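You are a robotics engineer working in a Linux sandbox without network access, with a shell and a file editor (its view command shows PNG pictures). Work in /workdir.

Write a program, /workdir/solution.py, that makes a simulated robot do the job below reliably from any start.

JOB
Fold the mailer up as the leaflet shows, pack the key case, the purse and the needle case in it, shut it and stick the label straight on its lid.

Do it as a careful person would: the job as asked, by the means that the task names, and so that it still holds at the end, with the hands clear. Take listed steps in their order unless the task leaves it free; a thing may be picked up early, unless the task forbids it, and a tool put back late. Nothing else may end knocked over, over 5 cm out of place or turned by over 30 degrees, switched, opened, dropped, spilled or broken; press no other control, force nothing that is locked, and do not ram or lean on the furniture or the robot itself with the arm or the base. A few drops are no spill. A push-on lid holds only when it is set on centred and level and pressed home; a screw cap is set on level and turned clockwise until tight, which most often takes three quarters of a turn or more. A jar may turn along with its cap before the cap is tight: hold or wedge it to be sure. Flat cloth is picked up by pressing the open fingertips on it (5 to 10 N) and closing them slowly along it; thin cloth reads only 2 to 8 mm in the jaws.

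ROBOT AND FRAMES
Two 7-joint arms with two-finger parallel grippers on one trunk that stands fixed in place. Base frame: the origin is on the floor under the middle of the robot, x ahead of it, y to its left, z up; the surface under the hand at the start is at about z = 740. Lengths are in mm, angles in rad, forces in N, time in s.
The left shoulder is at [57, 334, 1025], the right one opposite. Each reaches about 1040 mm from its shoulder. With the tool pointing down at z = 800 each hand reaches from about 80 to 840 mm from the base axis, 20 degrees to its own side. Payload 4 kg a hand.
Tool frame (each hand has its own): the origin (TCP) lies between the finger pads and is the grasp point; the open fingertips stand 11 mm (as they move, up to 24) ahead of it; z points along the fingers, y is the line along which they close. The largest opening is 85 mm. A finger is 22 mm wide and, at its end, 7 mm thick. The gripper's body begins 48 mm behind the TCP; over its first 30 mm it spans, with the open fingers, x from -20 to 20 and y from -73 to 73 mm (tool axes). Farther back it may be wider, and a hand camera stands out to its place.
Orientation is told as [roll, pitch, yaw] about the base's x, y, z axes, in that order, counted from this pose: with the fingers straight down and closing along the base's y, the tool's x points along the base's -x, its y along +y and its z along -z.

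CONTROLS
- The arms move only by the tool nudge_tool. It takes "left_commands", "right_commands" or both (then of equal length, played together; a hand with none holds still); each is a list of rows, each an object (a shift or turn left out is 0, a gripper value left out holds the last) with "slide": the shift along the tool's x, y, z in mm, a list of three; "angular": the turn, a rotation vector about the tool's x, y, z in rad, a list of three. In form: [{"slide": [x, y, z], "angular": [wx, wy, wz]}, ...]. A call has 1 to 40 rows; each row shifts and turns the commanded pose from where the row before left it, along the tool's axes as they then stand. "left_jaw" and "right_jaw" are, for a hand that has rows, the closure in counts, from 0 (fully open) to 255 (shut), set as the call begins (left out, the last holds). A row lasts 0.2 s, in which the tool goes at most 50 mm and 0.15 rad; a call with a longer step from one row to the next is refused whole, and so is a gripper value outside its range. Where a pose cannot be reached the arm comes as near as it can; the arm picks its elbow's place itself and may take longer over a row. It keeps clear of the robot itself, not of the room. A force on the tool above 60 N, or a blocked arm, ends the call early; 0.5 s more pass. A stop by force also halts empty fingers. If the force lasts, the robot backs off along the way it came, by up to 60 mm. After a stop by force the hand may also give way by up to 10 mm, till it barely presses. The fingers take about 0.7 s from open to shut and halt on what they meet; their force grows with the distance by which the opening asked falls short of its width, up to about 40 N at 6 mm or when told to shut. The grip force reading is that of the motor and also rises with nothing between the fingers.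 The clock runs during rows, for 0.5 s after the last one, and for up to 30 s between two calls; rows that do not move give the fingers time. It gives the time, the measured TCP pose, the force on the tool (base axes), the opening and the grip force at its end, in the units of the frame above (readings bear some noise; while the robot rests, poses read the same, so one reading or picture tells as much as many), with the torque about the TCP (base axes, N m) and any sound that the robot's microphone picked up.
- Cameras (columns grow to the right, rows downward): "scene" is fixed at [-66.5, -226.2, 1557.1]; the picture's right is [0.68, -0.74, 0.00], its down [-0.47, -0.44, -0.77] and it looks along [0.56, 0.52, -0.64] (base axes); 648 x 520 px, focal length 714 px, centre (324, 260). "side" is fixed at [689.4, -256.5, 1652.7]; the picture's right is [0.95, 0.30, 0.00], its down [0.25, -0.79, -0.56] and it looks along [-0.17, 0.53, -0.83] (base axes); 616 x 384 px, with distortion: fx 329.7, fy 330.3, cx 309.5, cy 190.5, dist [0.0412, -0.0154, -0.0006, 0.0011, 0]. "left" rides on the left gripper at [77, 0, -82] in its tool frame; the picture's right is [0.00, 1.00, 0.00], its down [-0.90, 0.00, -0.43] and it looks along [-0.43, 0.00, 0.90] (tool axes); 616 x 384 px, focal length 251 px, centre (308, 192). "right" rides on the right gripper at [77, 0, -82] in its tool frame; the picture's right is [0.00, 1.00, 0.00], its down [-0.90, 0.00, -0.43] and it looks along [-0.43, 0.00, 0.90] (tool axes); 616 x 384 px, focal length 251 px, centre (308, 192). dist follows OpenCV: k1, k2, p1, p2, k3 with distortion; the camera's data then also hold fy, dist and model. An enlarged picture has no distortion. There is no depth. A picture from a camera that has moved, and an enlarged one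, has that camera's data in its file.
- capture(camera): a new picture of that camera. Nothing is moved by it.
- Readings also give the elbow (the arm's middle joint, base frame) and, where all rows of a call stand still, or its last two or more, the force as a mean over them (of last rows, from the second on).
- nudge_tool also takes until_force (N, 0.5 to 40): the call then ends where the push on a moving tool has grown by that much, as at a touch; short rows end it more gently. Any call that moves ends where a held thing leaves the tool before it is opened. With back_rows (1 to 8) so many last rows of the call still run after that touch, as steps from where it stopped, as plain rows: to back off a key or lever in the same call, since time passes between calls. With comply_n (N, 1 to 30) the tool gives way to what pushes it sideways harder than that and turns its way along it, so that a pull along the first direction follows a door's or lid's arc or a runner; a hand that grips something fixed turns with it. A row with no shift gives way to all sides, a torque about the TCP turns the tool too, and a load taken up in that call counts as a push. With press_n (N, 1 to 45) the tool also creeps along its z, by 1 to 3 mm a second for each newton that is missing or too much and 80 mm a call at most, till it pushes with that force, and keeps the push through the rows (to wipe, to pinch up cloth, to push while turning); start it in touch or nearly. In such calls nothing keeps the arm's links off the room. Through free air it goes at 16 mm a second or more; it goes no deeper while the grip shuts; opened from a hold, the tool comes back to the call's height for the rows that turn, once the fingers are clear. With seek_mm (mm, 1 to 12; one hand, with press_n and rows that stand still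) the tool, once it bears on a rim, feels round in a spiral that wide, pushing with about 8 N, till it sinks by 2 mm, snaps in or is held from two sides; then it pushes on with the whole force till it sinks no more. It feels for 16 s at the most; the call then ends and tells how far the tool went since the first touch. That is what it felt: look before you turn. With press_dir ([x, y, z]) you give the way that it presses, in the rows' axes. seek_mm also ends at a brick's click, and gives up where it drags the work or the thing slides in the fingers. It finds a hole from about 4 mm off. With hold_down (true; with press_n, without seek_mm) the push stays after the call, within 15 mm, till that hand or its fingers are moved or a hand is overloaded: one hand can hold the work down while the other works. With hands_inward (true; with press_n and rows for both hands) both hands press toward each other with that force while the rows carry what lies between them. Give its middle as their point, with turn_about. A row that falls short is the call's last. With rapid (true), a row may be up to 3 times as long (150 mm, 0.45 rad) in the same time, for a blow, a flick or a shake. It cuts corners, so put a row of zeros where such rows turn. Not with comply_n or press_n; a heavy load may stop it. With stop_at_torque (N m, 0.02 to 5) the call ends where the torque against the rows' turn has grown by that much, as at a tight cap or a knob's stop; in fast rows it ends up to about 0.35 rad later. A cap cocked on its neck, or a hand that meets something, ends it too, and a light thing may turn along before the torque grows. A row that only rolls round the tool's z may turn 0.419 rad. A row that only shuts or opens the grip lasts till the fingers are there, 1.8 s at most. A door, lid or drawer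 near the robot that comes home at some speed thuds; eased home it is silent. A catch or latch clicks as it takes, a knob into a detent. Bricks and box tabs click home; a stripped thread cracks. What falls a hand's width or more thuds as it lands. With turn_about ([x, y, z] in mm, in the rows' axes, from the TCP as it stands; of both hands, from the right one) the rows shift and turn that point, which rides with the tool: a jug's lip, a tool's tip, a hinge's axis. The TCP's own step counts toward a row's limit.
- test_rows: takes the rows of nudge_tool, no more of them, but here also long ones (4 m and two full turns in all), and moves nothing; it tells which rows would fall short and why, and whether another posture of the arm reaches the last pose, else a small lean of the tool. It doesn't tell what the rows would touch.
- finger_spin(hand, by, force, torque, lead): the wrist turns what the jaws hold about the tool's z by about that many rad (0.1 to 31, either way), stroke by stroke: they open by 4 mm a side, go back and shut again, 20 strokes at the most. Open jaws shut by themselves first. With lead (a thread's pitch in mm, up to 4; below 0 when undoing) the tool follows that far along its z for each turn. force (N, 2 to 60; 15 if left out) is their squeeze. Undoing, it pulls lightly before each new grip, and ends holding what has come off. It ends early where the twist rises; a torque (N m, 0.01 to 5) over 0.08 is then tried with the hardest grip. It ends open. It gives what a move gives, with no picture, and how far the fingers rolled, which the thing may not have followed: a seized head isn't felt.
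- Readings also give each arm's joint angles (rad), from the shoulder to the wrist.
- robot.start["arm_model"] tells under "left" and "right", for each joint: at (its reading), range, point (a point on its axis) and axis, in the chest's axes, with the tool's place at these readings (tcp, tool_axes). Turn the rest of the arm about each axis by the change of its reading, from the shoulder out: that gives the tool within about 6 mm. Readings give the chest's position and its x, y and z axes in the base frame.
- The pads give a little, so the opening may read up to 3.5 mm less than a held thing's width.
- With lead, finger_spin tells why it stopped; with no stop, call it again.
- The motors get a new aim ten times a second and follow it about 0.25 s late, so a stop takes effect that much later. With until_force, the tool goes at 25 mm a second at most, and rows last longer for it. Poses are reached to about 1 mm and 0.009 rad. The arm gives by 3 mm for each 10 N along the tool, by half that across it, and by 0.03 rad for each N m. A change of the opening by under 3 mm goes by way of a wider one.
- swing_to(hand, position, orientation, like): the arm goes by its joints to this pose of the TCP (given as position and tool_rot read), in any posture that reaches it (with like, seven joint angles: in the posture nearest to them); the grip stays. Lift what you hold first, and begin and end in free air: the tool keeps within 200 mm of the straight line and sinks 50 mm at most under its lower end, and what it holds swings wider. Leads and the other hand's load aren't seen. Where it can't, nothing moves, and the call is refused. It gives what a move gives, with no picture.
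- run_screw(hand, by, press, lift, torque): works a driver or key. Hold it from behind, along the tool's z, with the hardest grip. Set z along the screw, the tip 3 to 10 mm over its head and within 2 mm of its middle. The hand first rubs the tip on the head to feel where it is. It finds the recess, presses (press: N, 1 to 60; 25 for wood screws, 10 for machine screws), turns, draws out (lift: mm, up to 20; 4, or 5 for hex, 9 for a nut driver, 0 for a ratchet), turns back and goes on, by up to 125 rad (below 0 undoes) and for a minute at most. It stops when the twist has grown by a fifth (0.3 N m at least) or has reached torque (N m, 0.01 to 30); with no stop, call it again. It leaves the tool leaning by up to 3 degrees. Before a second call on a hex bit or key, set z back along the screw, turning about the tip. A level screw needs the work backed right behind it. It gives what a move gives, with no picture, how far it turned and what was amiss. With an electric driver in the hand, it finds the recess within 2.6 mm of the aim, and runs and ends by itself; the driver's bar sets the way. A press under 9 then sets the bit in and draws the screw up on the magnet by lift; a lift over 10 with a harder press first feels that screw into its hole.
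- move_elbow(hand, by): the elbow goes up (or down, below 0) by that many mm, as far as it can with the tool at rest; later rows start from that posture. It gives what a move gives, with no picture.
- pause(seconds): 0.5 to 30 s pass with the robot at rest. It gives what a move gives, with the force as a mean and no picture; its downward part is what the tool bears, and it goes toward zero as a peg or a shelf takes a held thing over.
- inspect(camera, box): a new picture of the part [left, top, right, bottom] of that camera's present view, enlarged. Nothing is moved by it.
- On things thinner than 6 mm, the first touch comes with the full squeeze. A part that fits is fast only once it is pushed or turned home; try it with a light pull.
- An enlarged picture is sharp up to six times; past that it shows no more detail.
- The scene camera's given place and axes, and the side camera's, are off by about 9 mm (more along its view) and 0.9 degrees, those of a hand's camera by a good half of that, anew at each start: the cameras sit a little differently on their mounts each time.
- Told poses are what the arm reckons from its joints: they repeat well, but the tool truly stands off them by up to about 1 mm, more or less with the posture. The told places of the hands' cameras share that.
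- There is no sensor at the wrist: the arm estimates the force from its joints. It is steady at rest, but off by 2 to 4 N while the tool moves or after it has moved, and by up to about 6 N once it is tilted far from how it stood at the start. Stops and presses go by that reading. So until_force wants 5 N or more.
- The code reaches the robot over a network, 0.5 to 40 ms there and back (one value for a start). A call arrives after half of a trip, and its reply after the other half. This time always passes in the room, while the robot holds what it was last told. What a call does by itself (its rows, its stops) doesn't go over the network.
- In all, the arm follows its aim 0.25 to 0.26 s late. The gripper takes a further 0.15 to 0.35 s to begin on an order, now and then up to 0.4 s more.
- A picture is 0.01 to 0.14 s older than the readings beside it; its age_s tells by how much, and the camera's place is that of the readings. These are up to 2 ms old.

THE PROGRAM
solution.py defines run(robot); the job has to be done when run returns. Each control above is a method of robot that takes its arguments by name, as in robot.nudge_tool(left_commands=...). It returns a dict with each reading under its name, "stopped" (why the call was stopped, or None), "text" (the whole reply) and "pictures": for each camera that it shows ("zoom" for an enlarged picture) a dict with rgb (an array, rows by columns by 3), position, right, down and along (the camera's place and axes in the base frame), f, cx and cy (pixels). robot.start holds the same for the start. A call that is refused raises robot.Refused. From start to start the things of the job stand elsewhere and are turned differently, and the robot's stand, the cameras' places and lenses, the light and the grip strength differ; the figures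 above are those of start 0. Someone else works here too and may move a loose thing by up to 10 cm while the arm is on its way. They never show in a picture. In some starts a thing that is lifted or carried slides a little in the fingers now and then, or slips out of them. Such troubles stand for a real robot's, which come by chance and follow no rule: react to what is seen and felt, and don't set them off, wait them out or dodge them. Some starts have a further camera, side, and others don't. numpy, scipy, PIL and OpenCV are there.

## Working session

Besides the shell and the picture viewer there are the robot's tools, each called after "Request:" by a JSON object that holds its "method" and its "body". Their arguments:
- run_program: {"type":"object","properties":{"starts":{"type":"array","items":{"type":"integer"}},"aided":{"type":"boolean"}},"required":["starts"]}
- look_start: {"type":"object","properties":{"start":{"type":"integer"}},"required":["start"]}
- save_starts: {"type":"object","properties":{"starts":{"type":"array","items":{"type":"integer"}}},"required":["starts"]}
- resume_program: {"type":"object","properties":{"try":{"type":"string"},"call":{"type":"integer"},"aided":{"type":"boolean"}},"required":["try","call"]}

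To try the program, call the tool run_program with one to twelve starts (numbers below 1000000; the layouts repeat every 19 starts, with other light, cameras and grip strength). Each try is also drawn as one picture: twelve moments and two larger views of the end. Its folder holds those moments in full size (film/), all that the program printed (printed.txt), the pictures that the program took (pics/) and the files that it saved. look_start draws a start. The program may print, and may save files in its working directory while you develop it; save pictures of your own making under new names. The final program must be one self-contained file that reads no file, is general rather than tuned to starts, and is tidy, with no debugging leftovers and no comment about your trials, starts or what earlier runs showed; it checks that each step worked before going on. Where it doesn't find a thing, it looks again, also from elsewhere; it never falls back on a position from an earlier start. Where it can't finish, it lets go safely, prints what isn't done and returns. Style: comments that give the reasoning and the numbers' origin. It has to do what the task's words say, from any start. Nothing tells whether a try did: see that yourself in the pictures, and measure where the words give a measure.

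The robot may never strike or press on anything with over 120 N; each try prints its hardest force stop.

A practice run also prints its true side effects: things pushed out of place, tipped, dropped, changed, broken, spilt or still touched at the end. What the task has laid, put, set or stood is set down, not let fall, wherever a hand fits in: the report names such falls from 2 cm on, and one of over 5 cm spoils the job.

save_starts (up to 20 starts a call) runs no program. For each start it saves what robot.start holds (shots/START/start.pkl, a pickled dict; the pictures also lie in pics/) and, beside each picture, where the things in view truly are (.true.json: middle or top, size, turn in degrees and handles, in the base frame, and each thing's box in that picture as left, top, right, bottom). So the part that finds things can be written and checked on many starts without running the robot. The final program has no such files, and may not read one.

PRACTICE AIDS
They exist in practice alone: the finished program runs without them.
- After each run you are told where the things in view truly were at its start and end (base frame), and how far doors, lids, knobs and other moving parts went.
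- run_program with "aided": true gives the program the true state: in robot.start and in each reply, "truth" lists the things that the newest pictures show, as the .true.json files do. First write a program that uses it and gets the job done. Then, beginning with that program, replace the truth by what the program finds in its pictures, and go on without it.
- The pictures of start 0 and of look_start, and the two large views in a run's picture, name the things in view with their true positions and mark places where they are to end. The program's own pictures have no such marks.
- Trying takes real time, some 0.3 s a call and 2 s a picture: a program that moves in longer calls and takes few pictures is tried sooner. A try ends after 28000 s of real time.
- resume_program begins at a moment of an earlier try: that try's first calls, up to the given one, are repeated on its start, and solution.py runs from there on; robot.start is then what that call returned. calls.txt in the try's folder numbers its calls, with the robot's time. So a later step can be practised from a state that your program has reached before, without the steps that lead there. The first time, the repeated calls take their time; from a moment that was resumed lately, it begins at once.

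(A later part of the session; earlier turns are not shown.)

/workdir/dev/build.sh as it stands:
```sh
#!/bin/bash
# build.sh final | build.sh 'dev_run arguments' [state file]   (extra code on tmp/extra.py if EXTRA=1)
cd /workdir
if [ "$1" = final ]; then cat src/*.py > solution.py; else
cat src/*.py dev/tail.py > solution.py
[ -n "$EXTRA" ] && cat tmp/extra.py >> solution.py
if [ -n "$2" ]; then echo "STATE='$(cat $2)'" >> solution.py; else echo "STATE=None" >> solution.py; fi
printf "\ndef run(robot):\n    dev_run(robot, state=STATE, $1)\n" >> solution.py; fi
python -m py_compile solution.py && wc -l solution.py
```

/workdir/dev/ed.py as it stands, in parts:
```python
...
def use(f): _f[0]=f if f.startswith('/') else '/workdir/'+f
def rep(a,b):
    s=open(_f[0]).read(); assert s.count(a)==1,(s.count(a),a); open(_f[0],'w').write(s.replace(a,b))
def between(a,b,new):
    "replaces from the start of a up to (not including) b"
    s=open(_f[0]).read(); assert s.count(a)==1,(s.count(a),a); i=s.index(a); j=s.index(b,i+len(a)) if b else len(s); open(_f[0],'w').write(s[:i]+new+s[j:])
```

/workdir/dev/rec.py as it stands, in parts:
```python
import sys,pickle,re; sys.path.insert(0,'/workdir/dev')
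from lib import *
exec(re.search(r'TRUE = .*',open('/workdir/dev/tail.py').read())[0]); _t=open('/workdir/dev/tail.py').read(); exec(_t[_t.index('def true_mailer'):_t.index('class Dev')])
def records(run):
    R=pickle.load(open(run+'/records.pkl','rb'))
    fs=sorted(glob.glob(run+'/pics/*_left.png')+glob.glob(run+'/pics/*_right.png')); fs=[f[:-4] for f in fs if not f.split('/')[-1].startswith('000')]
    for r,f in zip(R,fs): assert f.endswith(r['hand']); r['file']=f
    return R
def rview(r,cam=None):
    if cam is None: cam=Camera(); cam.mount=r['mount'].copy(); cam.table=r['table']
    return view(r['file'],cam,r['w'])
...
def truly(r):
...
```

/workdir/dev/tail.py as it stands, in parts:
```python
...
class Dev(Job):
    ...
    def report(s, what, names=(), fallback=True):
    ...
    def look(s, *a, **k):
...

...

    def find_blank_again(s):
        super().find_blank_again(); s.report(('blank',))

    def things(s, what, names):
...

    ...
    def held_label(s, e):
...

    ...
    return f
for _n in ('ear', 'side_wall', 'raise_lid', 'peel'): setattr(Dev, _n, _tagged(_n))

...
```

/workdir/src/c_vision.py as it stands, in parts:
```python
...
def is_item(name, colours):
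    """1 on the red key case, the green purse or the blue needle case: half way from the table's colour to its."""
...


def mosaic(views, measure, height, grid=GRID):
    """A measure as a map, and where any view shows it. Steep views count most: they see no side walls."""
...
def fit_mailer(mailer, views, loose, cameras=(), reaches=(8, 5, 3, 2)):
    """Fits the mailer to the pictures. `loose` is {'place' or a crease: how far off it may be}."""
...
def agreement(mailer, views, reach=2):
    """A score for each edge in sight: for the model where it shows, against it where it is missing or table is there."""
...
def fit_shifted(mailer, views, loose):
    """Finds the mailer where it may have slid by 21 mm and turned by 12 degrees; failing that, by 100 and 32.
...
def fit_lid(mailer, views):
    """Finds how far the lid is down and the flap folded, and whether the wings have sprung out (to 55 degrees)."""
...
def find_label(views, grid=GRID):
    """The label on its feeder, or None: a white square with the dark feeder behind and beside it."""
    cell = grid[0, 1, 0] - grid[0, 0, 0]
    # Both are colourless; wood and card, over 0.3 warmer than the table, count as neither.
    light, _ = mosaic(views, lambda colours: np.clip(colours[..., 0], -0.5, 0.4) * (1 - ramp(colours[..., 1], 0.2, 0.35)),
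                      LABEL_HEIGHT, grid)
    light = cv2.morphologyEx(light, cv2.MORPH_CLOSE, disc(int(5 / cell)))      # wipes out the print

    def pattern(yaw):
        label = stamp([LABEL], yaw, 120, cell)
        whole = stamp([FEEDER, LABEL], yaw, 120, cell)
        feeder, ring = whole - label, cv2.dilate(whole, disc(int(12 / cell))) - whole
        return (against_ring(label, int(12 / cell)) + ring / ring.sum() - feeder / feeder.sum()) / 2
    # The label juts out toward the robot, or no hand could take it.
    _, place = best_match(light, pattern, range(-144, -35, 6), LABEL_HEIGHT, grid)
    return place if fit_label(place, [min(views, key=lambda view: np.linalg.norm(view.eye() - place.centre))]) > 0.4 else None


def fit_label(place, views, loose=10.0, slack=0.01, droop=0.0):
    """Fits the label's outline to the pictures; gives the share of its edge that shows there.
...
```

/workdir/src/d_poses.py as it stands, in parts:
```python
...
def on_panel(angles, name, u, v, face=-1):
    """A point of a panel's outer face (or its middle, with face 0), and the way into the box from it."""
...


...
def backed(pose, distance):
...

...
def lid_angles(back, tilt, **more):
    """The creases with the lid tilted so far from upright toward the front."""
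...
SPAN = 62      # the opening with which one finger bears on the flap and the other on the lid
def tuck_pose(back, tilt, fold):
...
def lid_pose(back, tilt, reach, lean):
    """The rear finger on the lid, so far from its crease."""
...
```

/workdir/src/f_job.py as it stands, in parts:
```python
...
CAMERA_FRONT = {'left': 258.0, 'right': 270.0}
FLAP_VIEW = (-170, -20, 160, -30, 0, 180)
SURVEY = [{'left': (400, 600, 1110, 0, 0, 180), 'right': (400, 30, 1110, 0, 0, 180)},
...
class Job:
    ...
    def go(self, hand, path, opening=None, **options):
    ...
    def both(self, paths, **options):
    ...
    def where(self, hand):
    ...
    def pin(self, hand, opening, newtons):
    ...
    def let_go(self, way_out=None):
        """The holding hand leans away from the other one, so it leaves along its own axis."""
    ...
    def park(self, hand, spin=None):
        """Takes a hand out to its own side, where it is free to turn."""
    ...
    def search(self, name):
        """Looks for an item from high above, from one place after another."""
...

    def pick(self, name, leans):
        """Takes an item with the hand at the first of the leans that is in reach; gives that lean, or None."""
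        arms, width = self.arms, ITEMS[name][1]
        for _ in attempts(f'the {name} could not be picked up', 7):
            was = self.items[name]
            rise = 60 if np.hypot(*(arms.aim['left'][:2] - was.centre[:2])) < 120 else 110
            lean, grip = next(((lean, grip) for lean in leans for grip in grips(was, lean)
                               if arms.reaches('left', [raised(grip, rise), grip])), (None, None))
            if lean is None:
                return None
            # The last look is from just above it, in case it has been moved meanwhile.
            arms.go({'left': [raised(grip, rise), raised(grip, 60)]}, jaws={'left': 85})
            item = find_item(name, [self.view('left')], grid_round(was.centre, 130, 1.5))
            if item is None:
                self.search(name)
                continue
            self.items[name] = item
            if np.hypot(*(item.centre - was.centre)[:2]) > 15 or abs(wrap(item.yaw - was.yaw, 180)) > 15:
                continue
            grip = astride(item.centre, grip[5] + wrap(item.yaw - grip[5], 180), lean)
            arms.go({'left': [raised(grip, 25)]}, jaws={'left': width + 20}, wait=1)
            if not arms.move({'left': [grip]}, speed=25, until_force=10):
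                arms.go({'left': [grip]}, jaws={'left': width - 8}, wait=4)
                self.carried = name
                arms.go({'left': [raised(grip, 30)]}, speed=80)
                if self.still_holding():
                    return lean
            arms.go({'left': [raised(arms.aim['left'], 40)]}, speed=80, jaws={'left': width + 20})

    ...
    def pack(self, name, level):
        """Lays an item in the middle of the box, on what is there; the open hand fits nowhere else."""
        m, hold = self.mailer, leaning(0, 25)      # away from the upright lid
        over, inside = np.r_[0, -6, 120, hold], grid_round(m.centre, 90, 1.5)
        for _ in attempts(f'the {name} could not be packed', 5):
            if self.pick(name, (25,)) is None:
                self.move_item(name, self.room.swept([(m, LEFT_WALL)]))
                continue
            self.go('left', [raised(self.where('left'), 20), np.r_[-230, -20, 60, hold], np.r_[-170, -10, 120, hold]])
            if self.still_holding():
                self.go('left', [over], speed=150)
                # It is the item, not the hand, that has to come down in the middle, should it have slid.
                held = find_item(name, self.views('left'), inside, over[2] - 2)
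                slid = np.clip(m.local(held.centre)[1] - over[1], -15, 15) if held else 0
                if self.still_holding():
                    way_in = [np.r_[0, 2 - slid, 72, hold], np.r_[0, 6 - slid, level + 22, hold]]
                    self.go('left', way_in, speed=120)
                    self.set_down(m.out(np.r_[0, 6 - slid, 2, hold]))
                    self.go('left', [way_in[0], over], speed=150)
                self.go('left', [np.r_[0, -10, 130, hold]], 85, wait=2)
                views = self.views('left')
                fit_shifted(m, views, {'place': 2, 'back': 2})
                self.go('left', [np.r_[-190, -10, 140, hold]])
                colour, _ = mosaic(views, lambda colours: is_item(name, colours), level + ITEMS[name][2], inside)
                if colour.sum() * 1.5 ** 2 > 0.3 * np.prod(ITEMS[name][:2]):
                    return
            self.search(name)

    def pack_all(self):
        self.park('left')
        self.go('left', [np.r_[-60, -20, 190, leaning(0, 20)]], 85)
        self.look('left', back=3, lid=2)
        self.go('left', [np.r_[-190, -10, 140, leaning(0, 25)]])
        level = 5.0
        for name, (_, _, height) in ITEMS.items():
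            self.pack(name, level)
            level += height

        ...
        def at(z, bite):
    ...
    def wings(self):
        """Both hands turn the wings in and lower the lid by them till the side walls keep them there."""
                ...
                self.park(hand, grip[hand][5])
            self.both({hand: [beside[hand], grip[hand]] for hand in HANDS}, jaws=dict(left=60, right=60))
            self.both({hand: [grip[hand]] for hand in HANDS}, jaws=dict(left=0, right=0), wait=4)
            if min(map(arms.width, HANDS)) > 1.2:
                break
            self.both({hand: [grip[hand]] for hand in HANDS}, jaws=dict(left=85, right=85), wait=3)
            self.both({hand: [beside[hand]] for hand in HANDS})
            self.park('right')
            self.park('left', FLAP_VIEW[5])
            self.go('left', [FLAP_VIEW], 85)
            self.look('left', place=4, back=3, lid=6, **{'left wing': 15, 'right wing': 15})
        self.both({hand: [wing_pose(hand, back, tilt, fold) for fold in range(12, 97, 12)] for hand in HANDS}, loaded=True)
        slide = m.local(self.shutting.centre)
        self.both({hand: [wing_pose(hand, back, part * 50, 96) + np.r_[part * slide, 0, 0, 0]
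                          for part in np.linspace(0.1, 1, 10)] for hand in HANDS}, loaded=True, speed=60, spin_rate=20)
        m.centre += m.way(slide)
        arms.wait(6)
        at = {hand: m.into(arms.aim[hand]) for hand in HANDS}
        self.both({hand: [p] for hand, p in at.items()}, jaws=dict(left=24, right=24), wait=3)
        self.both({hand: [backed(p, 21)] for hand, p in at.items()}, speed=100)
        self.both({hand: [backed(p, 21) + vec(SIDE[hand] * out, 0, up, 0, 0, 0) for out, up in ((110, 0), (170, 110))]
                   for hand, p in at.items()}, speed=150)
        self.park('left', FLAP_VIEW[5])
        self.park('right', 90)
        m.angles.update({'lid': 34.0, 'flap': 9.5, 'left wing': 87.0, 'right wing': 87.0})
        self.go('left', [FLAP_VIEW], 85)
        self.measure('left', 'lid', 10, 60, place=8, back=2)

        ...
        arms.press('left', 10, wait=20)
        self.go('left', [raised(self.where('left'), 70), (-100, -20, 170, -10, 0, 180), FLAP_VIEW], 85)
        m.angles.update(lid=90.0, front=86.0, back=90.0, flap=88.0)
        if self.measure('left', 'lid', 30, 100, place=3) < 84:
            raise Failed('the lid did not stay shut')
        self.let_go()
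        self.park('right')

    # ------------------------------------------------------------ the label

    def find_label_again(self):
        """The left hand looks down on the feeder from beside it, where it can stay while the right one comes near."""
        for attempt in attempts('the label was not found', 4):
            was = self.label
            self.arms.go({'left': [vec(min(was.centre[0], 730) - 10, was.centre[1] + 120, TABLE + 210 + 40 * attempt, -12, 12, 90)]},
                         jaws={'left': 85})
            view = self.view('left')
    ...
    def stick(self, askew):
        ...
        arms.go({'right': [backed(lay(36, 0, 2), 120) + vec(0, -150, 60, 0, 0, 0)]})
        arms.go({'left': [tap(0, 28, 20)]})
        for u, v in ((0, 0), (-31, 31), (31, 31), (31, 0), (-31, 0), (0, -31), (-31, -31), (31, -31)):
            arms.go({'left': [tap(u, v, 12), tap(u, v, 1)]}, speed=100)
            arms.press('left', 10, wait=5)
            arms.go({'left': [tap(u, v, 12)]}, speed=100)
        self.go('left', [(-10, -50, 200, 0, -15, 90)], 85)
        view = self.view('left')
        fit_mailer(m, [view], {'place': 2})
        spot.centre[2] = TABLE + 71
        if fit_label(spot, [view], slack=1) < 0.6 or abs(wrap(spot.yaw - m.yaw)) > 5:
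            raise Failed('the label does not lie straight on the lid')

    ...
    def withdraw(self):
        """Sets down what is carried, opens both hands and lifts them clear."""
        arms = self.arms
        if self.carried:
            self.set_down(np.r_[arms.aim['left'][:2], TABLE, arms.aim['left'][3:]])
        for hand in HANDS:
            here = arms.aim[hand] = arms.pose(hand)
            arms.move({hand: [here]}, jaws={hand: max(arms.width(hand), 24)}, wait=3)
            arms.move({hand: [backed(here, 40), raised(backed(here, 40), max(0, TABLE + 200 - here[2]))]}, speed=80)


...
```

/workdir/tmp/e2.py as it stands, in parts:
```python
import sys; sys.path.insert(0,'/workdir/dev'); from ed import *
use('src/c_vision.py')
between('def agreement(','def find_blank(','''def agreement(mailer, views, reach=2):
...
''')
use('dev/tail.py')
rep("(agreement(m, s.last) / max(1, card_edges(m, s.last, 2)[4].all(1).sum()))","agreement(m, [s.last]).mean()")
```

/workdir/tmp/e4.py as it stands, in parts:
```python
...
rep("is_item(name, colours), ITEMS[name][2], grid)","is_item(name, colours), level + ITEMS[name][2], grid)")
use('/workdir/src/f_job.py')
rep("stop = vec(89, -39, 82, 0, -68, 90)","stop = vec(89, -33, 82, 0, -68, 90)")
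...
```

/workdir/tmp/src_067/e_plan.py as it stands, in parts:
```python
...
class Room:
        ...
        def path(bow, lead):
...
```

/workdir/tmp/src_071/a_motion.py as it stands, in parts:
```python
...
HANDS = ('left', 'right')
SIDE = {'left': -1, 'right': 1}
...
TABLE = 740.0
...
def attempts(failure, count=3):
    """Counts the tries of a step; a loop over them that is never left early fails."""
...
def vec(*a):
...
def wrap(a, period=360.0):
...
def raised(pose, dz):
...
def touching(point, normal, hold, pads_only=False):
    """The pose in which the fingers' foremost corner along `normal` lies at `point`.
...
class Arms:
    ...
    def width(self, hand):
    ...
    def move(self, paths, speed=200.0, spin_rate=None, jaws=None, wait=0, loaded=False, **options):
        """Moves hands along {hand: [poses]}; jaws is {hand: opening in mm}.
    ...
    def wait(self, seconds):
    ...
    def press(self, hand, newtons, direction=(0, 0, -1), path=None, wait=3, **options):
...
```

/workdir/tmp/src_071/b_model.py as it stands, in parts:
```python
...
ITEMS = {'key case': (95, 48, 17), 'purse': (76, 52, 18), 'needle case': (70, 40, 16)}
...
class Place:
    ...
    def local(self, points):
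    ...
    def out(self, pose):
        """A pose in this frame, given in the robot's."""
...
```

```bash
cd /workdir && cat dev/ed.py && cat dev/sweep.py && cat dev/replay.py && cp -r src tmp/src_073
```

```text
"usage: from ed import *; use(file); rep(a,b)"
_f=[None]
def use(f): _f[0]=f if f.startswith('/') else '/workdir/'+f
def rep(a,b):
    s=open(_f[0]).read(); assert s.count(a)==1,(s.count(a),a); open(_f[0],'w').write(s.replace(a,b))
def between(a,b,new):
    "replaces from the start of a up to (not including) b"
    s=open(_f[0]).read(); assert s.count(a)==1,(s.count(a),a); i=s.index(a); j=s.index(b,i+len(a)) if b else len(s); open(_f[0],'w').write(s[:i]+new+s[j:])
"Runs the folding steps on the kinematic robot with nominal angles; records hand sweeps and reach."
import sys,glob,io,contextlib,pickle; sys.path[:0]=['/workdir/dev']
exec(''.join(open(f).read() for f in sorted(glob.glob('/workdir/src/*.py'))))
import kin
np.set_printoptions(precision=1,suppress=True,linewidth=200)
class Rob(kin.Fake):
    def __init__(s,ik=True):
        super().__init__(12); s.log=[]; s.bad=[]; s.tag=''; s.ik=ik; s.places=[]
    def reply(s):
        r=super().reply(); r['text']='heard: click'
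        for h in s.H: r[h+'_grip_width']=max(s.w[h],2.7)
        return r
    def nudge_tool(s,**k):
        hs=[h for h in s.H if h+'_commands' in k]
        for h in hs:
            if h+'_jaw' in k: s.w[h]=max(0,85.3-.336*k[h+'_jaw'])
        for i in range(len(k[hs[0]+'_commands'])):
            for h in hs:
                r=k[h+'_commands'][i]; p,R=s.cmd[h]; sl=np.array(r.get('slide',[0,0,0.])); an=np.array(r.get('angular',[0,0,0.]),float)
                assert np.linalg.norm(sl)<=50 and (np.linalg.norm(an)<=.15 or np.linalg.norm(an[:2])<1e-4 and abs(an[2])<.419),(s.tag,sl,an)
                if not(sl.any() or an.any()): continue
                p=p+R@sl; R=R@kin.rv(an); s.cmd[h]=p,R
                if s.ik:
                    a=s.arm[h]; a.q,e,g=a.ik(p,R)
                    if e>1.5 or g>.015: s.bad.append((s.tag,h,e,g,[j+1 for j in range(7) if min(a.q[j]-a.lim[j,0],a.lim[j,1]-a.q[j])<1e-3],p))
            s.log.append((s.tag,{h:(*s.cmd[h],s.w[h]) for h in s.H})); s.t+=.2; s.places.append((*s.job.mailer.centre[:2],s.job.mailer.yaw))
        s.t+=.5; return s.reply()
    def move_elbow(s,hand,by): return s.reply()
    def swing_to(s,hand,position,orientation,like):
        R=Rotation.from_euler('xyz',orientation).as_matrix()@kin.R0; s.cmd[hand]=np.array(position),R; a=s.arm[hand]; a.q=a.ik(np.array(position),R,np.array(like))[0]; return s.reply()
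NOM={'front':(14,87),'flap':(14,67),'back':(60,82),'lid':(36,90)}
class Dry(Job):
    def view(s,h): return None
    def look(s,*a,**k): pass
    def held_label(s,e): return e
    def measure(s,hand,name,low,high,**k):
        s.mailer.angles[name]=a=(14 if high==40 else 65 if name=='flap' else 87 if 'ear' in name or name=='front' else 40 if 'outer' in name else 67 if name=='flap' else (60 if low==0 else 82) if name=='back' else 36 if high<80 else 90); return a
    def pick(s,name,leans):
        if s.plan and name in s.plan['items']:
            g=grips(Place(*s.plan['items'][name]),25)[0]; s.arms.go({'left':[raised(g,110),raised(g,60),g,raised(g,30)]},jaws={'left':ITEMS[name][1]}); s.carried=name; return 25
        s.arms.go({'left':[s.mailer.out((-330,0,130,0,-25,90)),s.mailer.out((-330,0,32,0,-25,90))]},jaws={'left':ITEMS[name][1]}); s.carried=name; return 25
    def tagged(name):
        def f(s,*a,**k):
            was=s.arms.robot.tag; s.arms.robot.tag=name+''.join('_'+x for x in a if isinstance(x,str)); getattr(Job,name)(s,*a,**k); s.arms.robot.tag=was
        return f
    ear,true_wall,side_wall,lock,raise_lid,slide=map(tagged,'ear true_wall side_wall lock raise_lid slide'.split())
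    def label_lid(s):
        if s.plan:
            s.label=Place(*s.plan['lab'],815); s.room=Room(s.plan['H'],s.plan['edge'],s.label); s.arms.robot.tag='peel'; seq=iter([1,1,0,1,1]); globals().update(fit_label=lambda *a,**k:next(seq),find_label=lambda *a:None); k=s.peel(); s.arms.robot.tag='stick'; s.stick(k); return
        s.arms.go({'right':[s.mailer.out(label_pose(30,0)+vec(200,-60,180,0,0,0))]}); s.stick(0)
fit_mailer=fit_shifted=find_item=lambda *a,**k:None
mosaic=lambda *a:(np.ones(9999),1)
fit_label=lambda *a,**k:1
def dry(x,y,yaw=-90,B=(510,235,-94),C=(600,240),ik=True,plan=None):
    r=Rob(ik); j=Dry(r); j.plan=plan; j.shutting=Place(*C,B[2]); j.mailer=Mailer(x,y,yaw); j.packing=Place(*B); r.job=j
    j.arms.go({h:[vec(*p)] for h,p in SURVEY[1].items()}); j.arms.go({'right':[vec(450,-60,1050,0,0,0)],'left':[vec(x+90,y,1010,-25,0,0)]}); r.log=[]; r.places=[]
    for name,f in j.steps()[2:]: r.tag=f.__name__; f()
    return r
if __name__=='__main__':
    for a in sys.argv[1:]:
        P=pickle.load(open('/workdir/tmp/plans.pkl','rb'))[int(a)] if a.isdigit() else None
        r=dry(*P['A'],P['B'],P['C'],plan=P) if P else dry(*eval(a)); B={}
        if P:
            lab=Place(*P['lab']); D={}; O={}; F=distances(P['H'])
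            for tag,hs in r.log:
                for h,(p,R,w) in hs.items():
                    q=p+kin.hand_pts(w)@R.T
                    if tag!='peel' or h=='left':
                        l=lab.local(q); e=np.abs(l-[0,25,37.5])-[60,71,37.5]; D[tag]=min(D.get(tag,999),int((np.linalg.norm(np.maximum(e,0),axis=1)+np.minimum(e.max(1),0)).min()))
                    c=np.int32((q[:,:2]-GRID[0,0])/CELL).clip(0,[239,359]); z=q[(F[c[:,1],c[:,0]]<0)&(q[:,0]>P['edge']+200),2]
                    if len(z): O[tag+h[0]]=min(O.get(tag+h[0],999),int(z.min()-740))
            print(a,'feeder',{k:v for k,v in D.items() if v<12},'over',{k:v for k,v in O.items() if v<140})
        for tag,h,e,g,J,p in r.bad:
            if e+g*100>B.get((tag,h),(0,))[0]: B[tag,h]=(e+g*100,'%s %s %.0fmm %.2f J%s at%s'%(tag,h[0],e,g,J,p.astype(int)))
        if len(sys.argv)==2 and not P:
            D={}
            for tag,hs in r.log[::2]:
                (p,R,w),(q,Q,v)=hs['left'],hs['right']; d=min(kin.hand_dist(p+kin.hand_pts(w)@R.T,q,Q,v),kin.hand_dist(q+kin.hand_pts(v)@Q.T,p,R,w)); D[tag]=min(D.get(tag,999),round(d))
            print(D)
        print(a,'t%.0f'%r.t,' | '.join(v[1] for v in B.values()),flush=True)
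"Replays all looks of runs offline with the present vision code: replay.py [-v] [-k regex] [-p patchfile] runs..."
exec(open('/workdir/dev/rec.py').read())
from multiprocessing import Pool
cv2.setNumThreads(1)
A=sys.argv[1:]; V='-v' in A; K=A[A.index('-k')+1] if '-k' in A else ''
if '-p' in A: exec(open(A[A.index('-p')+1]).read())
def calibrated(R):
    cams={h:Camera() for h in HANDS}; vs=[rview(r,cams[r['hand']]) for r in R[:4]]
    m=find_blank(vs); fit_mailer(m,vs,{'place':20},list(cams.values()))
    k=[i for i,r in enumerate(R) if r.get('what')==('calibrate',)]
    if k:
        rs=R[k[0]-3:k[0]+1]; fit_mailer(believed(rs[0]),[rview(r,cams[r['hand']]) for r in rs],{'place':5},list(cams.values()))
    return cams
def replay(rs,cams):
    r=rs[-1]; w=r['what']; v=[rview(x,cams[x['hand']]) for x in rs]; m=believed(r); T={}
    for x in rs: T.update(x['truth'])
    t=true_mailer(T)
    if w[0]=='look':
        k=dict(w[2]); p=k.pop('place',2.); fit_shifted(m,v,{'place':p,**k}); names=list(k); key=r['tag']+' look'+str(len(rs))
    else:
        k=dict(w[2]); p=k.pop('place',.5); fit_crease(m,v,*w[1][1:4],{'place':p,**k}); names=[w[1][1]]+list(k); key=r['tag']+' '+w[1][1]
    return key,m,t,names,v
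def one(run):
    R=records(run); cams=calibrated(R); out=[]
    for i,r in enumerate(R):
        if r.get('what',('',))[0] not in('look','measure') or not re.search(K,r['tag']+' '+str(r['what'][:2])): continue
        key,m,t,names,v=replay(R[i-(r['what'][1][0]=='both'):i+1],cams)
        if t is None or m is None: continue
        out.append((key,run[5:].replace('_start','/'),r['n'],t.local(m.centre)[:2],wrap(m.yaw-t.yaw),{n:(m.angles[n],t.angles[n]) for n in names if n in t.angles}))
    return out
if __name__=='__main__':
    with Pool(2) as p: O=sum(p.map(one,[a for a in A if a.startswith('runs/')]),[])
    G={}
    for o in O: G.setdefault(o[0],[]).append(o)
    for k,L in G.items():
        d=np.array([np.r_[o[3],o[4]] for o in L]); names=dict.fromkeys(n for o in L for n in o[5])
        E={n:np.array([o[5][n][0]-o[5][n][1] for o in L if n in o[5]]) for n in names}
        print('%-34s n%-3d mean %s sd %s max %s'%(k,len(L),d.mean(0),d.std(0),np.abs(d).max(0)),*['%s %.0f..%.0f'%(''.join(w[0] for w in n.split()) if ' ' in n else n,e.min(),e.max()) for n,e in E.items()])
        for o in L:
            if V and (np.hypot(*o[3])>3.5 or any(abs(a-b)>7 for a,b in o[5].values())): print('      ',o[1],'#%d'%o[2],o[3],*['%.0f(%.0f)'%ab for ab in o[5].values()])
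```

```bash
cd /workdir && cat > tmp/e1.py <<'EOF'
import sys; sys.path.insert(0,'/workdir/dev')
from ed import *
use('src/c_vision.py')
rep("range(-144, -35, 6)", "range(-132, -47, 6)")
use('src/f_job.py')
rep("FLAP_VIEW = (-170, -20, 160, -30, 0, 180)", "LID_VIEW = (-150, -30, 240, -20, 0, 180)")
rep("""            was = self.items[name]
            rise =""", """            was = self.items[name]
            if self.pull_clear(name):
                continue
            rise =""")
rep("""    def pick(self, name, leans):""", """    def pull_clear(self, name):
        \"\"\"The open hand needs 80 mm from the box and its wing; an item nearer than that is first dragged off.\"\"\"
        m, item = self.mailer, self.items[name]
        place = m.local(item.centre)[:2]
        away = place - np.clip(place, (-130, -65), (100, 65))
        if not m.angles['left outer'] or np.hypot(*away) > 80:
            return False
        hold = (-15, 0, 180) if place[0] < -100 else (0, 15 * np.sign(place[1]), 90)
        top = np.r_[place, ITEMS[name][2], hold]
        self.go('left', [np.r_[-230, -10, 150, hold], raised(top, 110)], 0)
        self.arms.move({'left': [m.out(raised(top, -2))]}, speed=25, until_force=8)
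        self.arms.press('left', 10, path=[self.arms.aim['left'], m.out(np.r_[-250, self.where('left')[1:]])], speed=50, wait=0)
        self.go('left', [raised(self.where('left'), 110)])
        self.search(name)
        return True

    def pick(self, name, leans):""")
between("""                self.go('left', [np.r_[0, -10, 130, hold]], 85, wait=2)""", "    def pack_all", """            self.go('left', [np.r_[0, -10, 130, hold]], 85, wait=2)
            views = self.views('left')
            fit_shifted(m, views, {'place': 2, 'back': 2})
            self.go('left', [np.r_[-190, -10, 140, hold]])
            colour, _ = mosaic(views, lambda colours: is_item(name, colours), level + ITEMS[name][2], inside)
            if colour.sum() * 1.5 ** 2 > 0.3 * np.prod(ITEMS[name][:2]):
                middle = np.average(inside.reshape(-1, 2), axis=0, weights=colour.ravel())
                if (np.abs(m.local(vec(*middle, 0))[:2]) < (75, 50)).all():
                    return
            self.search(name)

""")
rep("""            self.park('left', FLAP_VIEW[5])
            self.go('left', [FLAP_VIEW], 85)
            self.look('left', place=4, back=3""", """            self.park('left', LID_VIEW[5])
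            self.go('left', [LID_VIEW], 85)
            self.look('left', place=4, back=3""")
between("""        self.both({hand: [backed(p, 21)] for hand""", "    # ------------------------------------------------------------ the label", '''        # The lid springs back by about 15 degrees, which lifts the wings' corners 22 mm along the fingers.
        self.both({hand: [backed(p, 30)] for hand, p in at.items()}, speed=100)
        self.both({hand: [backed(p, 30) + vec(SIDE[hand] * out, 0, up, 0, 0, 0) for out, up in ((110, 0), (170, 110))]
                   for hand, p in at.items()}, speed=150)
        self.park('left', LID_VIEW[5])
        self.park('right', 90)
        m.angles.update({'lid': 34.0, 'flap': 9.5, 'left wing': 87.0, 'right wing': 87.0})

    def catch_wings(self):
        """Wings that have sprung out are pushed in from both sides, and the lid is drawn down by them."""
        m = self.mailer
        back, first = m.angles['back'], m.angles['back'] + m.angles['lid'] - 90

        def push(side, tilt, fold, out=0):
            s, name = SIDE[side], side + ' wing'
            point, inward = on_panel(lid_angles(back, tilt, **{name: fold}), name, s * (87 + 28), 130.2 + 85)
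            return touching(point, inward, (s * 35, -10, 90 - s * 90)) + vec(s * out, 0, out / 2, 0, 0, 0)
        for hand in HANDS:
            self.park(hand, push(hand, 0, 0)[5])
        self.both({hand: [push(hand, first, 35, 70), push(hand, first, 35)] for hand in HANDS}, jaws=dict(left=0, right=0))
        legs = [(first, fold) for fold in (55, 70, 85, 100, 108)] + [(tilt, 108) for tilt in np.linspace(first, 54, 5)]
        self.both({hand: [push(hand, *leg) for leg in legs] for hand in HANDS}, speed=30, loaded=True)
        self.arms.wait(6)
        self.both({hand: [push(hand, 54, 108, 90)] for hand in HANDS}, speed=80)
        for hand in HANDS:
            self.park(hand)
        m.angles.update({'lid': 36.0, 'left wing': 87.0, 'right wing': 87.0})

    def crease_flap(self):
        """A push on the straight flap would only shut the lid, so a finger on the right wall stops the wing.

        That finger comes from the front, under the flap's sweep, and pins the box with its tip's lower edge.
        """
        m = self.mailer
        stop = vec(92.5, -33, 82, 0, -68, 90)      # the wing meets it with the lid tilted by 38 degrees
        before, aside = raised(backed(stop, 60), 15), (170, -120, 150, 5, -40, 90)
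        self.park('right', 90)
        self.go('right', [aside, before], 0)
        self.look('both', place=4, lid=3, flap=4)
        self.go('right', [raised(stop, 5)], speed=60)
        self.pin('right', 0, 29)
        # A wing may also catch on its wall before that, so the push counts on only 4 degrees more.
        back, start = m.angles['back'], min(m.angles['flap'], 30)
        tilt = min(38, back + m.angles['lid'] - 86)

        def push(fold, tilt=tilt, more=0):
            """Near the stop, so that the box isn't turned. As the flap passes level, the tip's other edge takes over."""
            reach = np.interp(tilt + fold, (60, 85, 95, 125), (46, 51, 33, 42)) + more
            return touching(*on_panel(lid_angles(back, tilt, flap=fold), 'flap', 30, 249.6 + reach), (-15, 0, 90))
        over = push(start, tilt - 11)
        self.go('left', [(-160, -10, 270, -15, 0, 90), raised(over, 45), raised(over, 5)], 0)
        self.go('left', [push(start, tilt - 4)] + [push(fold) for fold in np.linspace(start, 108, 11)], speed=50, loaded=True)
        self.arms.wait(8)
        # It leaves toward the flap's edge: a finger that got past it would push the lid up and free the wings.
        way_back = [push(fold, more=more) for fold, more in ((95, 2), (80, 8), (65, 18), (45, 12))]
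        self.go('left', way_back, speed=70)
        self.go('left', [raised(way_back[-1], 70), (-160, -10, 250, -15, 0, 90), LID_VIEW], 85)
        self.let_go([before, aside])
        self.park('right', 0)
        m.angles['flap'] = 62.0

    def tuck(self):
        """One finger keeps the flap curled while the other presses the lid down, so that the flap goes in behind the front wall."""
        m = self.mailer
        self.park('right', 0)
        self.go('right', [(135, 0, 125, 25, 0, 0)], 70)
        self.look('both', place=4, lid=3, flap=4)
        # Both fingertips bear on the wall's outer edge, 5 mm clear of the wing.
        self.hold('right', (103.5, 0, 65, 25, 0, 0), 70, newtons=20, over=40)
        self.look('left', back=1, lid=3)
        back = m.angles['back']
        legs = [(22, 60), (32, 60), (42, 62), (47, 70), (49, 80), (49, 90), (49, 100), (49, 108), (49, 115),
                (55, 115), (60, 114), (65, 112), (70, 108)]
        self.go('left', [(-15, -20, 240, 0, 0, 180), raised(tuck_pose(back, *legs[0]), 40)], SPAN)
        self.go('left', [tuck_pose(back, *leg) for leg in legs], speed=35, loaded=True)
        self.go('left', [lid_pose(back, *leg) for leg in ((75, 70, 6), (82, 78, 3), (88, 80, 0))], speed=25, loaded=True)
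        self.arms.press('left', 10, wait=20)
        self.go('left', [raised(self.where('left'), 70), LID_VIEW], 85)
        self.let_go()
        self.park('right')
        m.angles.update(lid=90.0, front=86.0, back=90.0, flap=88.0)

    def look_at_lid(self):
        self.go('left', [LID_VIEW], 85)
        fit_lid(self.mailer, self.views('both'))

    def shut(self):
        """Each round looks at the lid and does the first thing that is still missing."""
        angles = self.mailer.angles
        for _ in attempts('the lid would not stay shut', 7):
            self.look_at_lid()
            angles = self.mailer.angles
            if angles['lid'] > 84:
                return
            if angles['left wing'] < 70 or angles['back'] + angles['lid'] - 90 < 21:      # the walls hold the wings from 20 on
                self.catch_wings()
            elif angles['flap'] < 48:      # a push on its face folds it further only from 46 on
                self.crease_flap()
            else:
                self.tuck()

''')
rep("""        angles = self.mailer.angles
        for _ in attempts('the lid would""", """        for _ in attempts('the lid would""")
rep("""        fit_mailer(m, [view], {'place': 2})
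        spot.centre[2] = TABLE + 71
        if fit_label(spot, [view], slack=1) < 0.6 or abs(wrap(spot.yaw - m.yaw)) > 5:
""", """        fit_shifted(m, [view], {'place': 2})
        spot.centre[2] = TABLE + 71
        seen = fit_label(spot, [view], slack=1) > 0.6 and agreement(m, [view]).mean() > 0.12
        if not seen or abs(wrap(spot.yaw - m.yaw)) > 5 or (np.abs(m.local(spot.centre)[:2]) > (41, 14)).any():
""")
rep("jaws={hand: max(arms.width(hand), 24)}", "jaws={hand: min(arms.width(hand) + 20, 85)}")
use('dev/tail.py')
rep("""    def find_blank_again(s):""", """    def look_at_lid(s):
        super().look_at_lid(); T = {}
        for r in s.records[-2:]: T.update(r['truth'])
        s.spy.new = T; s.report(('lid',), ['lid', 'flap', 'back', 'left wing', 'right wing'])

    def pull_clear(s, name):
        r = super().pull_clear(name)
        if r: s.things('pulled clear', [name])
        return r

    def find_blank_again(s):""")
rep("for _n in ('ear', 'side_wall', 'raise_lid', 'peel')", "for _n in ('ear', 'side_wall', 'raise_lid', 'peel', 'catch_wings', 'crease_flap', 'tuck')")
use('dev/sweep.py')
rep("""    def held_label(s,e): return e
""", """    def held_label(s,e): return e
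    def look_at_lid(s):
        s.go('left',[LID_VIEW],85); s.k=getattr(s,'k',0)+1
        if s.k==2 and POP: s.mailer.angles.update({'lid':POP,'left wing':55})
""")
rep("NOM=", "import os; POP=float(os.environ.get('POP',0)); agreement=lambda *a:np.ones(3)\nNOM=")
rep("ear,true_wall,side_wall,lock,raise_lid,slide=map(tagged,'ear true_wall side_wall lock raise_lid slide'.split())","ear,true_wall,side_wall,lock,raise_lid,slide,catch_wings,crease_flap,tuck=map(tagged,'ear true_wall side_wall lock raise_lid slide catch_wings crease_flap tuck'.split())")
rep("fit_mailer=fit_shifted=find_item=","fit_mailer=fit_shifted=find_item=")
rep("mosaic=lambda *a:(np.ones(9999),1)","mosaic=lambda *a:(np.ones(a[3].shape[:2]),1)")
EOF
python tmp/e1.py && grep -n FLAP_VIEW src/*; time POP=14 python dev/sweep.py 2 5 14 17
```

```text
Traceback (most recent call last):
  File "/workdir/dev/sweep.py", line 66, in <module>
    r=dry(*P['A'],P['B'],P['C'],plan=P) if P else dry(*eval(a)); B={}
      ~~~^^^^^^^^^^^^^^^^^^^^^^^^^^^^^^
  File "/workdir/dev/sweep.py", line 61, in dry
    for name,f in j.steps()[2:]: r.tag=f.__name__; f()
                                                   ~^^
  File "/workdir/dev/sweep.py", line 53, in label_lid
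    s.label=Place(*s.plan['lab'],815); s.room=Room(s.plan['H'],s.plan['edge'],s.label); s.arms.robot.tag='peel'; seq=iter([1,1,0,1,1]); globals().update(fit_label=lambda *a,**k:next(seq),find_label=lambda *a:None); k=s.peel(); s.arms.robot.tag='stick'; s.stick(k); return
                                                                                                                                                                                                                         ~~~~~~^^
  File "<string>", line 1811, in peel
  File "/workdir/dev/sweep.py", line 53, in <lambda>
    s.label=Place(*s.plan['lab'],815); s.room=Room(s.plan['H'],s.plan['edge'],s.label); s.arms.robot.tag='peel'; seq=iter([1,1,0,1,1]); globals().update(fit_label=lambda *a,**k:next(seq),find_label=lambda *a:None); k=s.peel(); s.arms.robot.tag='stick'; s.stick(k); return
                                                                                                                                                                                 ~~~~^^^^^
StopIteration

real	0m3.754s
user	0m3.550s
sys	0m0.137s
```

```bash
cd /workdir && sed -i 's/seq=iter(\[1,1,0,1,1\])/seq=iter([1,1,1,0,1,1,1])/' dev/sweep.py && time POP=14 python dev/sweep.py 2 5 14 17; (time python dev/replay.py runs/071_*) 2>&1 | cut -c1-200
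```

```text
2 feeder {} over {'side_wall_rightr': 129}
2 t654 
5 feeder {'true_wall_back': 11} over {}
5 t657 
14 feeder {'ear_right_back': 10} over {}
14 t655 
17 feeder {'true_wall_back': 3} over {}
17 t665 
front_wall look1                   n12  mean [-0.9  0.3  0.1] sd [1.5 0.8 0.3] max [3.6 1.5 0.7]
front_wall front                   n24  mean [-1.3  0.1  0.1] sd [1.1 0.8 0.3] max [3.2 1.4 1. ] front -0..19 lfe -12..-1 rfe -12..0
raise_lid look1                    n12  mean [1.2 1.9 0.3] sd [1.1 0.9 0.3] max [3.1 3.1 0.9]
raise_lid flap                     n12  mean [1.7 1.4 0.4] sd [1.1 1.4 0.2] max [4.2 3.2 0.9] flap -1..4
raise_lid back                     n12  mean [0.6 1.2 0.3] sd [1.3 3.9 0.2] max [2.6 9.1 0.7] back -10..3 lid -2..5 flap -11..2
back_wall back                     n12  mean [-0.7 -0.7  0.4] sd [1.4 1.6 0.5] max [3.6 3.2 1.7] lid -1..6 flap -9..1 back -4..1
ear_left_back left back ear        n12  mean [ 0.6 -0.3  0.2] sd [1.2 1.  0.5] max [3.6 1.8 1.5] lbe -8..1 back -2..3
ear_left_front left front ear      n12  mean [0.7 1.  0.1] sd [1.1 0.9 0.4] max [3.3 2.  0.9] lfe -22..-2 front -2..6
ear_right_back right back ear      n12  mean [-0.4  0.1 -0.3] sd [0.6 0.7 0.3] max [1.2 1.7 0.6] rbe -6..0 back -3..1
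ear_right_front right front ear    n12  mean [-0.6  1.1 -0.1] sd [1.3 1.  0.2] max [4.  2.7 0.3] rfe -18..2 front -3..1
side_wall_right look1              n12  mean [-0.7  0.9 -0.3] sd [0.8 1.  0.4] max [2.2 2.7 0.8]
side_wall_right right inner        n13  mean [-0.8  0.9 -0.3] sd [1.3 0.9 0.4] max [3.1 2.  1.1] ri -7..4
side_wall_right right outer        n12  mean [-0.5  1.2 -0.3] sd [1.1 0.9 0.3] max [2.  2.6 0.9] ri -1..15
side_walls look1                   n12  mean [0.2 1.1 0.2] sd [1.4 1.5 0.9] max [2.9 4.6 2.5]
side_wall_left look1               n12  mean [0.4 0.8 0.4] sd [0.8 0.8 0.4] max [1.8 2.5 1.1]
side_wall_left left inner          n12  mean [0.4 0.4 0.2] sd [0.9 1.  0.2] max [2.2 1.9 0.6] li -3..5
side_wall_left left outer          n12  mean [0.6 1.  0.2] sd [1.2 0.8 0.4] max [2.7 2.1 1. ] li -1..10
pack_all look1                     n46  mean [ 1.  -0.9  0.2] sd [1.4 1.  0.4] max [3.1 3.2 1.4] lid 1..4 back -3..-1
wings lid                          n11  mean [-4.7  3.7 -1.6] sd [18.8 13.6  5.4] max [64.  46.7 18.7] lid -1..3
shut look2                         n23  mean [ 0.2 -0.9  0. ] sd [0.9 0.9 0.5] max [2.1 3.  0.9] flap -62..85 lid -3..3
shut flap                          n12  mean [-4.6  1.4 -0.4] sd [16.8  7.2  1.5] max [60.4 25.   5.2] flap -5..80 lid -8..5
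shut look1                         n11  mean [ 1.5 -0.7 -0.1] sd [0.7 0.8 0.4] max [2.5 2.  0.6] back -2..0 lid -4..1
shut lid                           n10  mean [ 1.4 -0.4  0. ] sd [0.8 0.8 0.2] max [2.9 1.5 0.4] lid -3..0
label_lid look1                    n9   mean [ 0.4 -0.2 -0. ] sd [1.2 1.  0.3] max [1.9 1.4 0.5]

real	4m22.944s
user	8m7.445s
sys	0m1.130s
real	0m20.070s
user	0m20.053s
sys	0m0.095s
```

```bash
cd /workdir && cat > tmp/extra.py <<'EOF'

class Pop(Dev):
    popped = False
    def crease_flap(self):
        if self.popped: return super().crease_flap()
        self.popped = True
        m = self.mailer
        stop = vec(92.5, -33, 82, 0, -68, 90)
        before = raised(backed(stop, 60), 15)

        def push(fold, tilt=38):
            reach = np.interp(tilt + fold, (60, 85, 95, 125), (46, 51, 33, 43))
            return touching(*on_panel(lid_angles(m.angles['back'], tilt, flap=fold), 'flap', 30, 249.6 + reach), (-15, 0, 90))
        self.go('right', [(170, -120, 150, 5, -40, 90), before], 0)
        self.look('both', place=4, lid=3, flap=4)
        self.go('right', [raised(stop, 5)], speed=60)
        self.pin('right', 0, 29)
        start = min(m.angles['flap'], 30)
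        self.go('left', [(-160, -10, 270, -15, 0, 90), raised(push(start, 25), 45), raised(push(start, 25), 5)], 0)
        self.go('left', [push(start, 33)] + [push(fold) for fold in np.linspace(start, 108, 11)], speed=50, loaded=True)
        self.arms.wait(8)
        self.go('left', [push(fold) for fold in (95, 80, 65, 50)] + [push(40, 28)], speed=70)
        self.go('left', [raised(push(40, 28), 45), (-160, -10, 240, -15, 0, 90), LID_VIEW], 85)
        self.let_go([before, (170, -120, 150, 5, -40, 90)])
        self.park('right', 0)
        m.angles['flap'] = 62.0
EOF
EXTRA=1 dev/build.sh "first='shut',until='label_lid'" runs/071_start78/state_shut.txt
```

```text
2140 solution.py
```

Request:
{"method": "resume_program", "body": {"try": "071_start78", "call": 434, "aided": true}}

```text
start 78: the program ran to its end; ended at 964 s after 87 calls; force stops 0; side effects: none; picture: runs/074_start78/film.png
truly, at the start (base frame, mm): mailer middle [451.0, 257.0, 741.0], turned -97.0 degrees; key case middle [398.0, 598.0, 748.0], turned -158.0 degrees; mailer inside top [455.0, 256.0, 743.0], turned -97.0 degrees; purse middle [427.0, 734.0, 749.0], turned -160.0 degrees; needle case middle [673.0, 538.0, 748.0], turned -25.0 degrees; label middle [777.0, 87.0, 815.0], turned -72.0 degrees; mailer right inner wall middle [426.0, 50.0, 741.0], turned to 0.0 degrees (shut 90.0, open 0.0); mailer right wall top middle [430.0, 87.0, 741.0], turned to 0.0 degrees (shut 90.0, open 0.0); mailer right front ear middle [342.0, 147.0, 741.0], turned to -0.0 degrees (shut 90.0, open 0.0); mailer right outer wall middle [435.0, 125.0, 741.0], turned to 0.0 degrees (shut 90.0, open 0.0); mailer right back ear middle [530.0, 124.0, 741.0], turned to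 0.0 degrees (shut 90.0, open 0.0); mailer front wall middle [356.0, 268.0, 741.0], turned to 0.0 degrees (shut 90.0, open 0.0); mailer left inner wall middle [475.0, 464.0, 741.0], turned to 0.0 degrees (shut 90.0, open 0.0); mailer back wall middle [546.0, 245.0, 741.0], turned to -0.0 degrees (shut 90.0, open 0.0); mailer left wall top middle [471.0, 427.0, 741.0], turned to 0.0 degrees (shut 90.0, open 0.0); top frame middle [415.0, -205.0, 761.0], turned -90.0 degrees
truly, at the end (base frame, mm): mailer middle [579.0, 242.0, 741.0], turned -92.0 degrees; key case middle [582.0, 243.0, 751.0], turned 177.0 degrees; mailer inside top [583.0, 242.0, 743.0], turned -92.0 degrees; purse middle [584.0, 241.0, 769.0], turned 178.0 degrees; needle case middle [589.0, 240.0, 786.0], turned -3.0 degrees; label middle [777.0, 87.0, 815.0], turned -72.0 degrees; mailer right wall top middle [575.0, 147.0, 810.0], turned to 93.6 degrees (shut 90.0, open 0.0); leather gusset middle [593.0, -153.0, 805.0], turned -90.0 degrees; mailer left wall top middle [583.0, 337.0, 810.0], turned to 92.9 degrees (shut 90.0, open 0.0); mailer right outer wall middle [575.0, 144.0, 776.0], turned to 89.6 degrees (shut 90.0, open 0.0); mailer right lid wing middle [576.0, 154.0, 782.0], turned to 88.1 degrees (shut 90.0, open 0.0); mailer right front ear middle [539.0, 149.0, 777.0], turned to 89.5 degrees (shut 90.0, open 0.0); mailer right inner wall middle [575.0, 150.0, 776.0], turned to 86.8 degrees (shut 90.0, open 0.0); mailer left lid wing middle [583.0, 330.0, 782.0], turned to 88.1 degrees (shut 90.0, open 0.0); mailer left front ear middle [546.0, 339.0, 777.0], turned to 89.5 degrees (shut 90.0, open 0.0); mailer left outer wall middle [583.0, 341.0, 776.0], turned to 89.6 degrees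 (shut 90.0, open 0.0)
truly, parts that move: mailer right inner wall turns from 90 (shut) to 0 (open) degrees: 0 at the start, 0 to 87.6 on the way, 86.8 at the end; mailer right wall top turns from 90 (shut) to 0 (open) degrees: 0 at the start, 0 to 94.9 on the way, 93.6 at the end; mailer right front ear turns from 90 (shut) to 0 (open) degrees: -0 at the start, -0 to 90.1 on the way, 89.5 at the end; mailer right outer wall turns from 90 (shut) to 0 (open) degrees: 0 at the start, 0 to 90.4 on the way, 89.6 at the end; mailer right back ear turns from 90 (shut) to 0 (open) degrees: 0 at the start, 0 to 0 on the way, 0 at the end; mailer front wall turns from 90 (shut) to 0 (open) degrees: 0 at the start, 0 to 85.8 on the way, 85.8 at the end; mailer left inner wall turns from 90 (shut) to 0 (open) degrees: 0 at the start, 0 to 87.4 on the way, 87.4 at the end; mailer back wall turns from 90 (shut) to 0 (open) degrees: -0 at the start, -0 to 91.1 on the way, 91.1 at the end
OK t964 real 336
```

```bash
cd /workdir; cat runs/074_start78/log.txt
```

```text
== shut #434 t0 real 0
#439 t790 shut lid at [606 235] -93 err [-0.4 -0.5] 0.3 lid=29(27) flap=10(10) back=87(nan) lw=87(83) rw=87(83) | q0.34 
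#448 t807 crease_flap look at [606 235] -93 err [-0.4 -1.8] 0.0 lid=26(27) flap=16(10) | q0.29 
#469 t852 shut lid at [608 236] -93 err [ 0.5 -1.7] 0.0 lid=31(28) flap=57(62) back=87(nan) lw=87(84) rw=87(84) | q0.39 
#476 t864 tuck look at [608 236] -93 err [ 0.5 -1.7] -0.1 lid=29(28) flap=60(62) | q0.43 
#480 t872 tuck look at [611 239] -92 err [ 0.4 -1.5] -0.0 back=89(89) lid=27(28) | q0.36 
  #483 STOP stopped in row 4 (left hand): the held thing left the tool; the commanded pose is now the measured one
#495 t901 shut lid at [579 241] -93 err [ 0.6 -1.7] 0.5 lid=42(42) flap=72(74) back=90(nan) lw=87(88) rw=87(88) | q0.39 
#502 t928 tuck look at [579 241] -93 err [ 0.6 -2.6] 0.5 lid=42(42) flap=73(74) | q0.31 
#506 t934 tuck look at [579 241] -93 err [ 0.3 -1.4] -0.1 back=91(91) lid=41(41) | q0.32 
  #512 STOP stopped in row 3 (right hand): the held thing left the tool; the commanded pose is now the measured one
#521 t964 shut lid at [579 242] -92 err [ 0.3 -1.6] -0.2 lid=88(nan) flap=75(nan) back=90(nan) lw=87(88) rw=87(88) | q0.34 
OK t964 real 336
```

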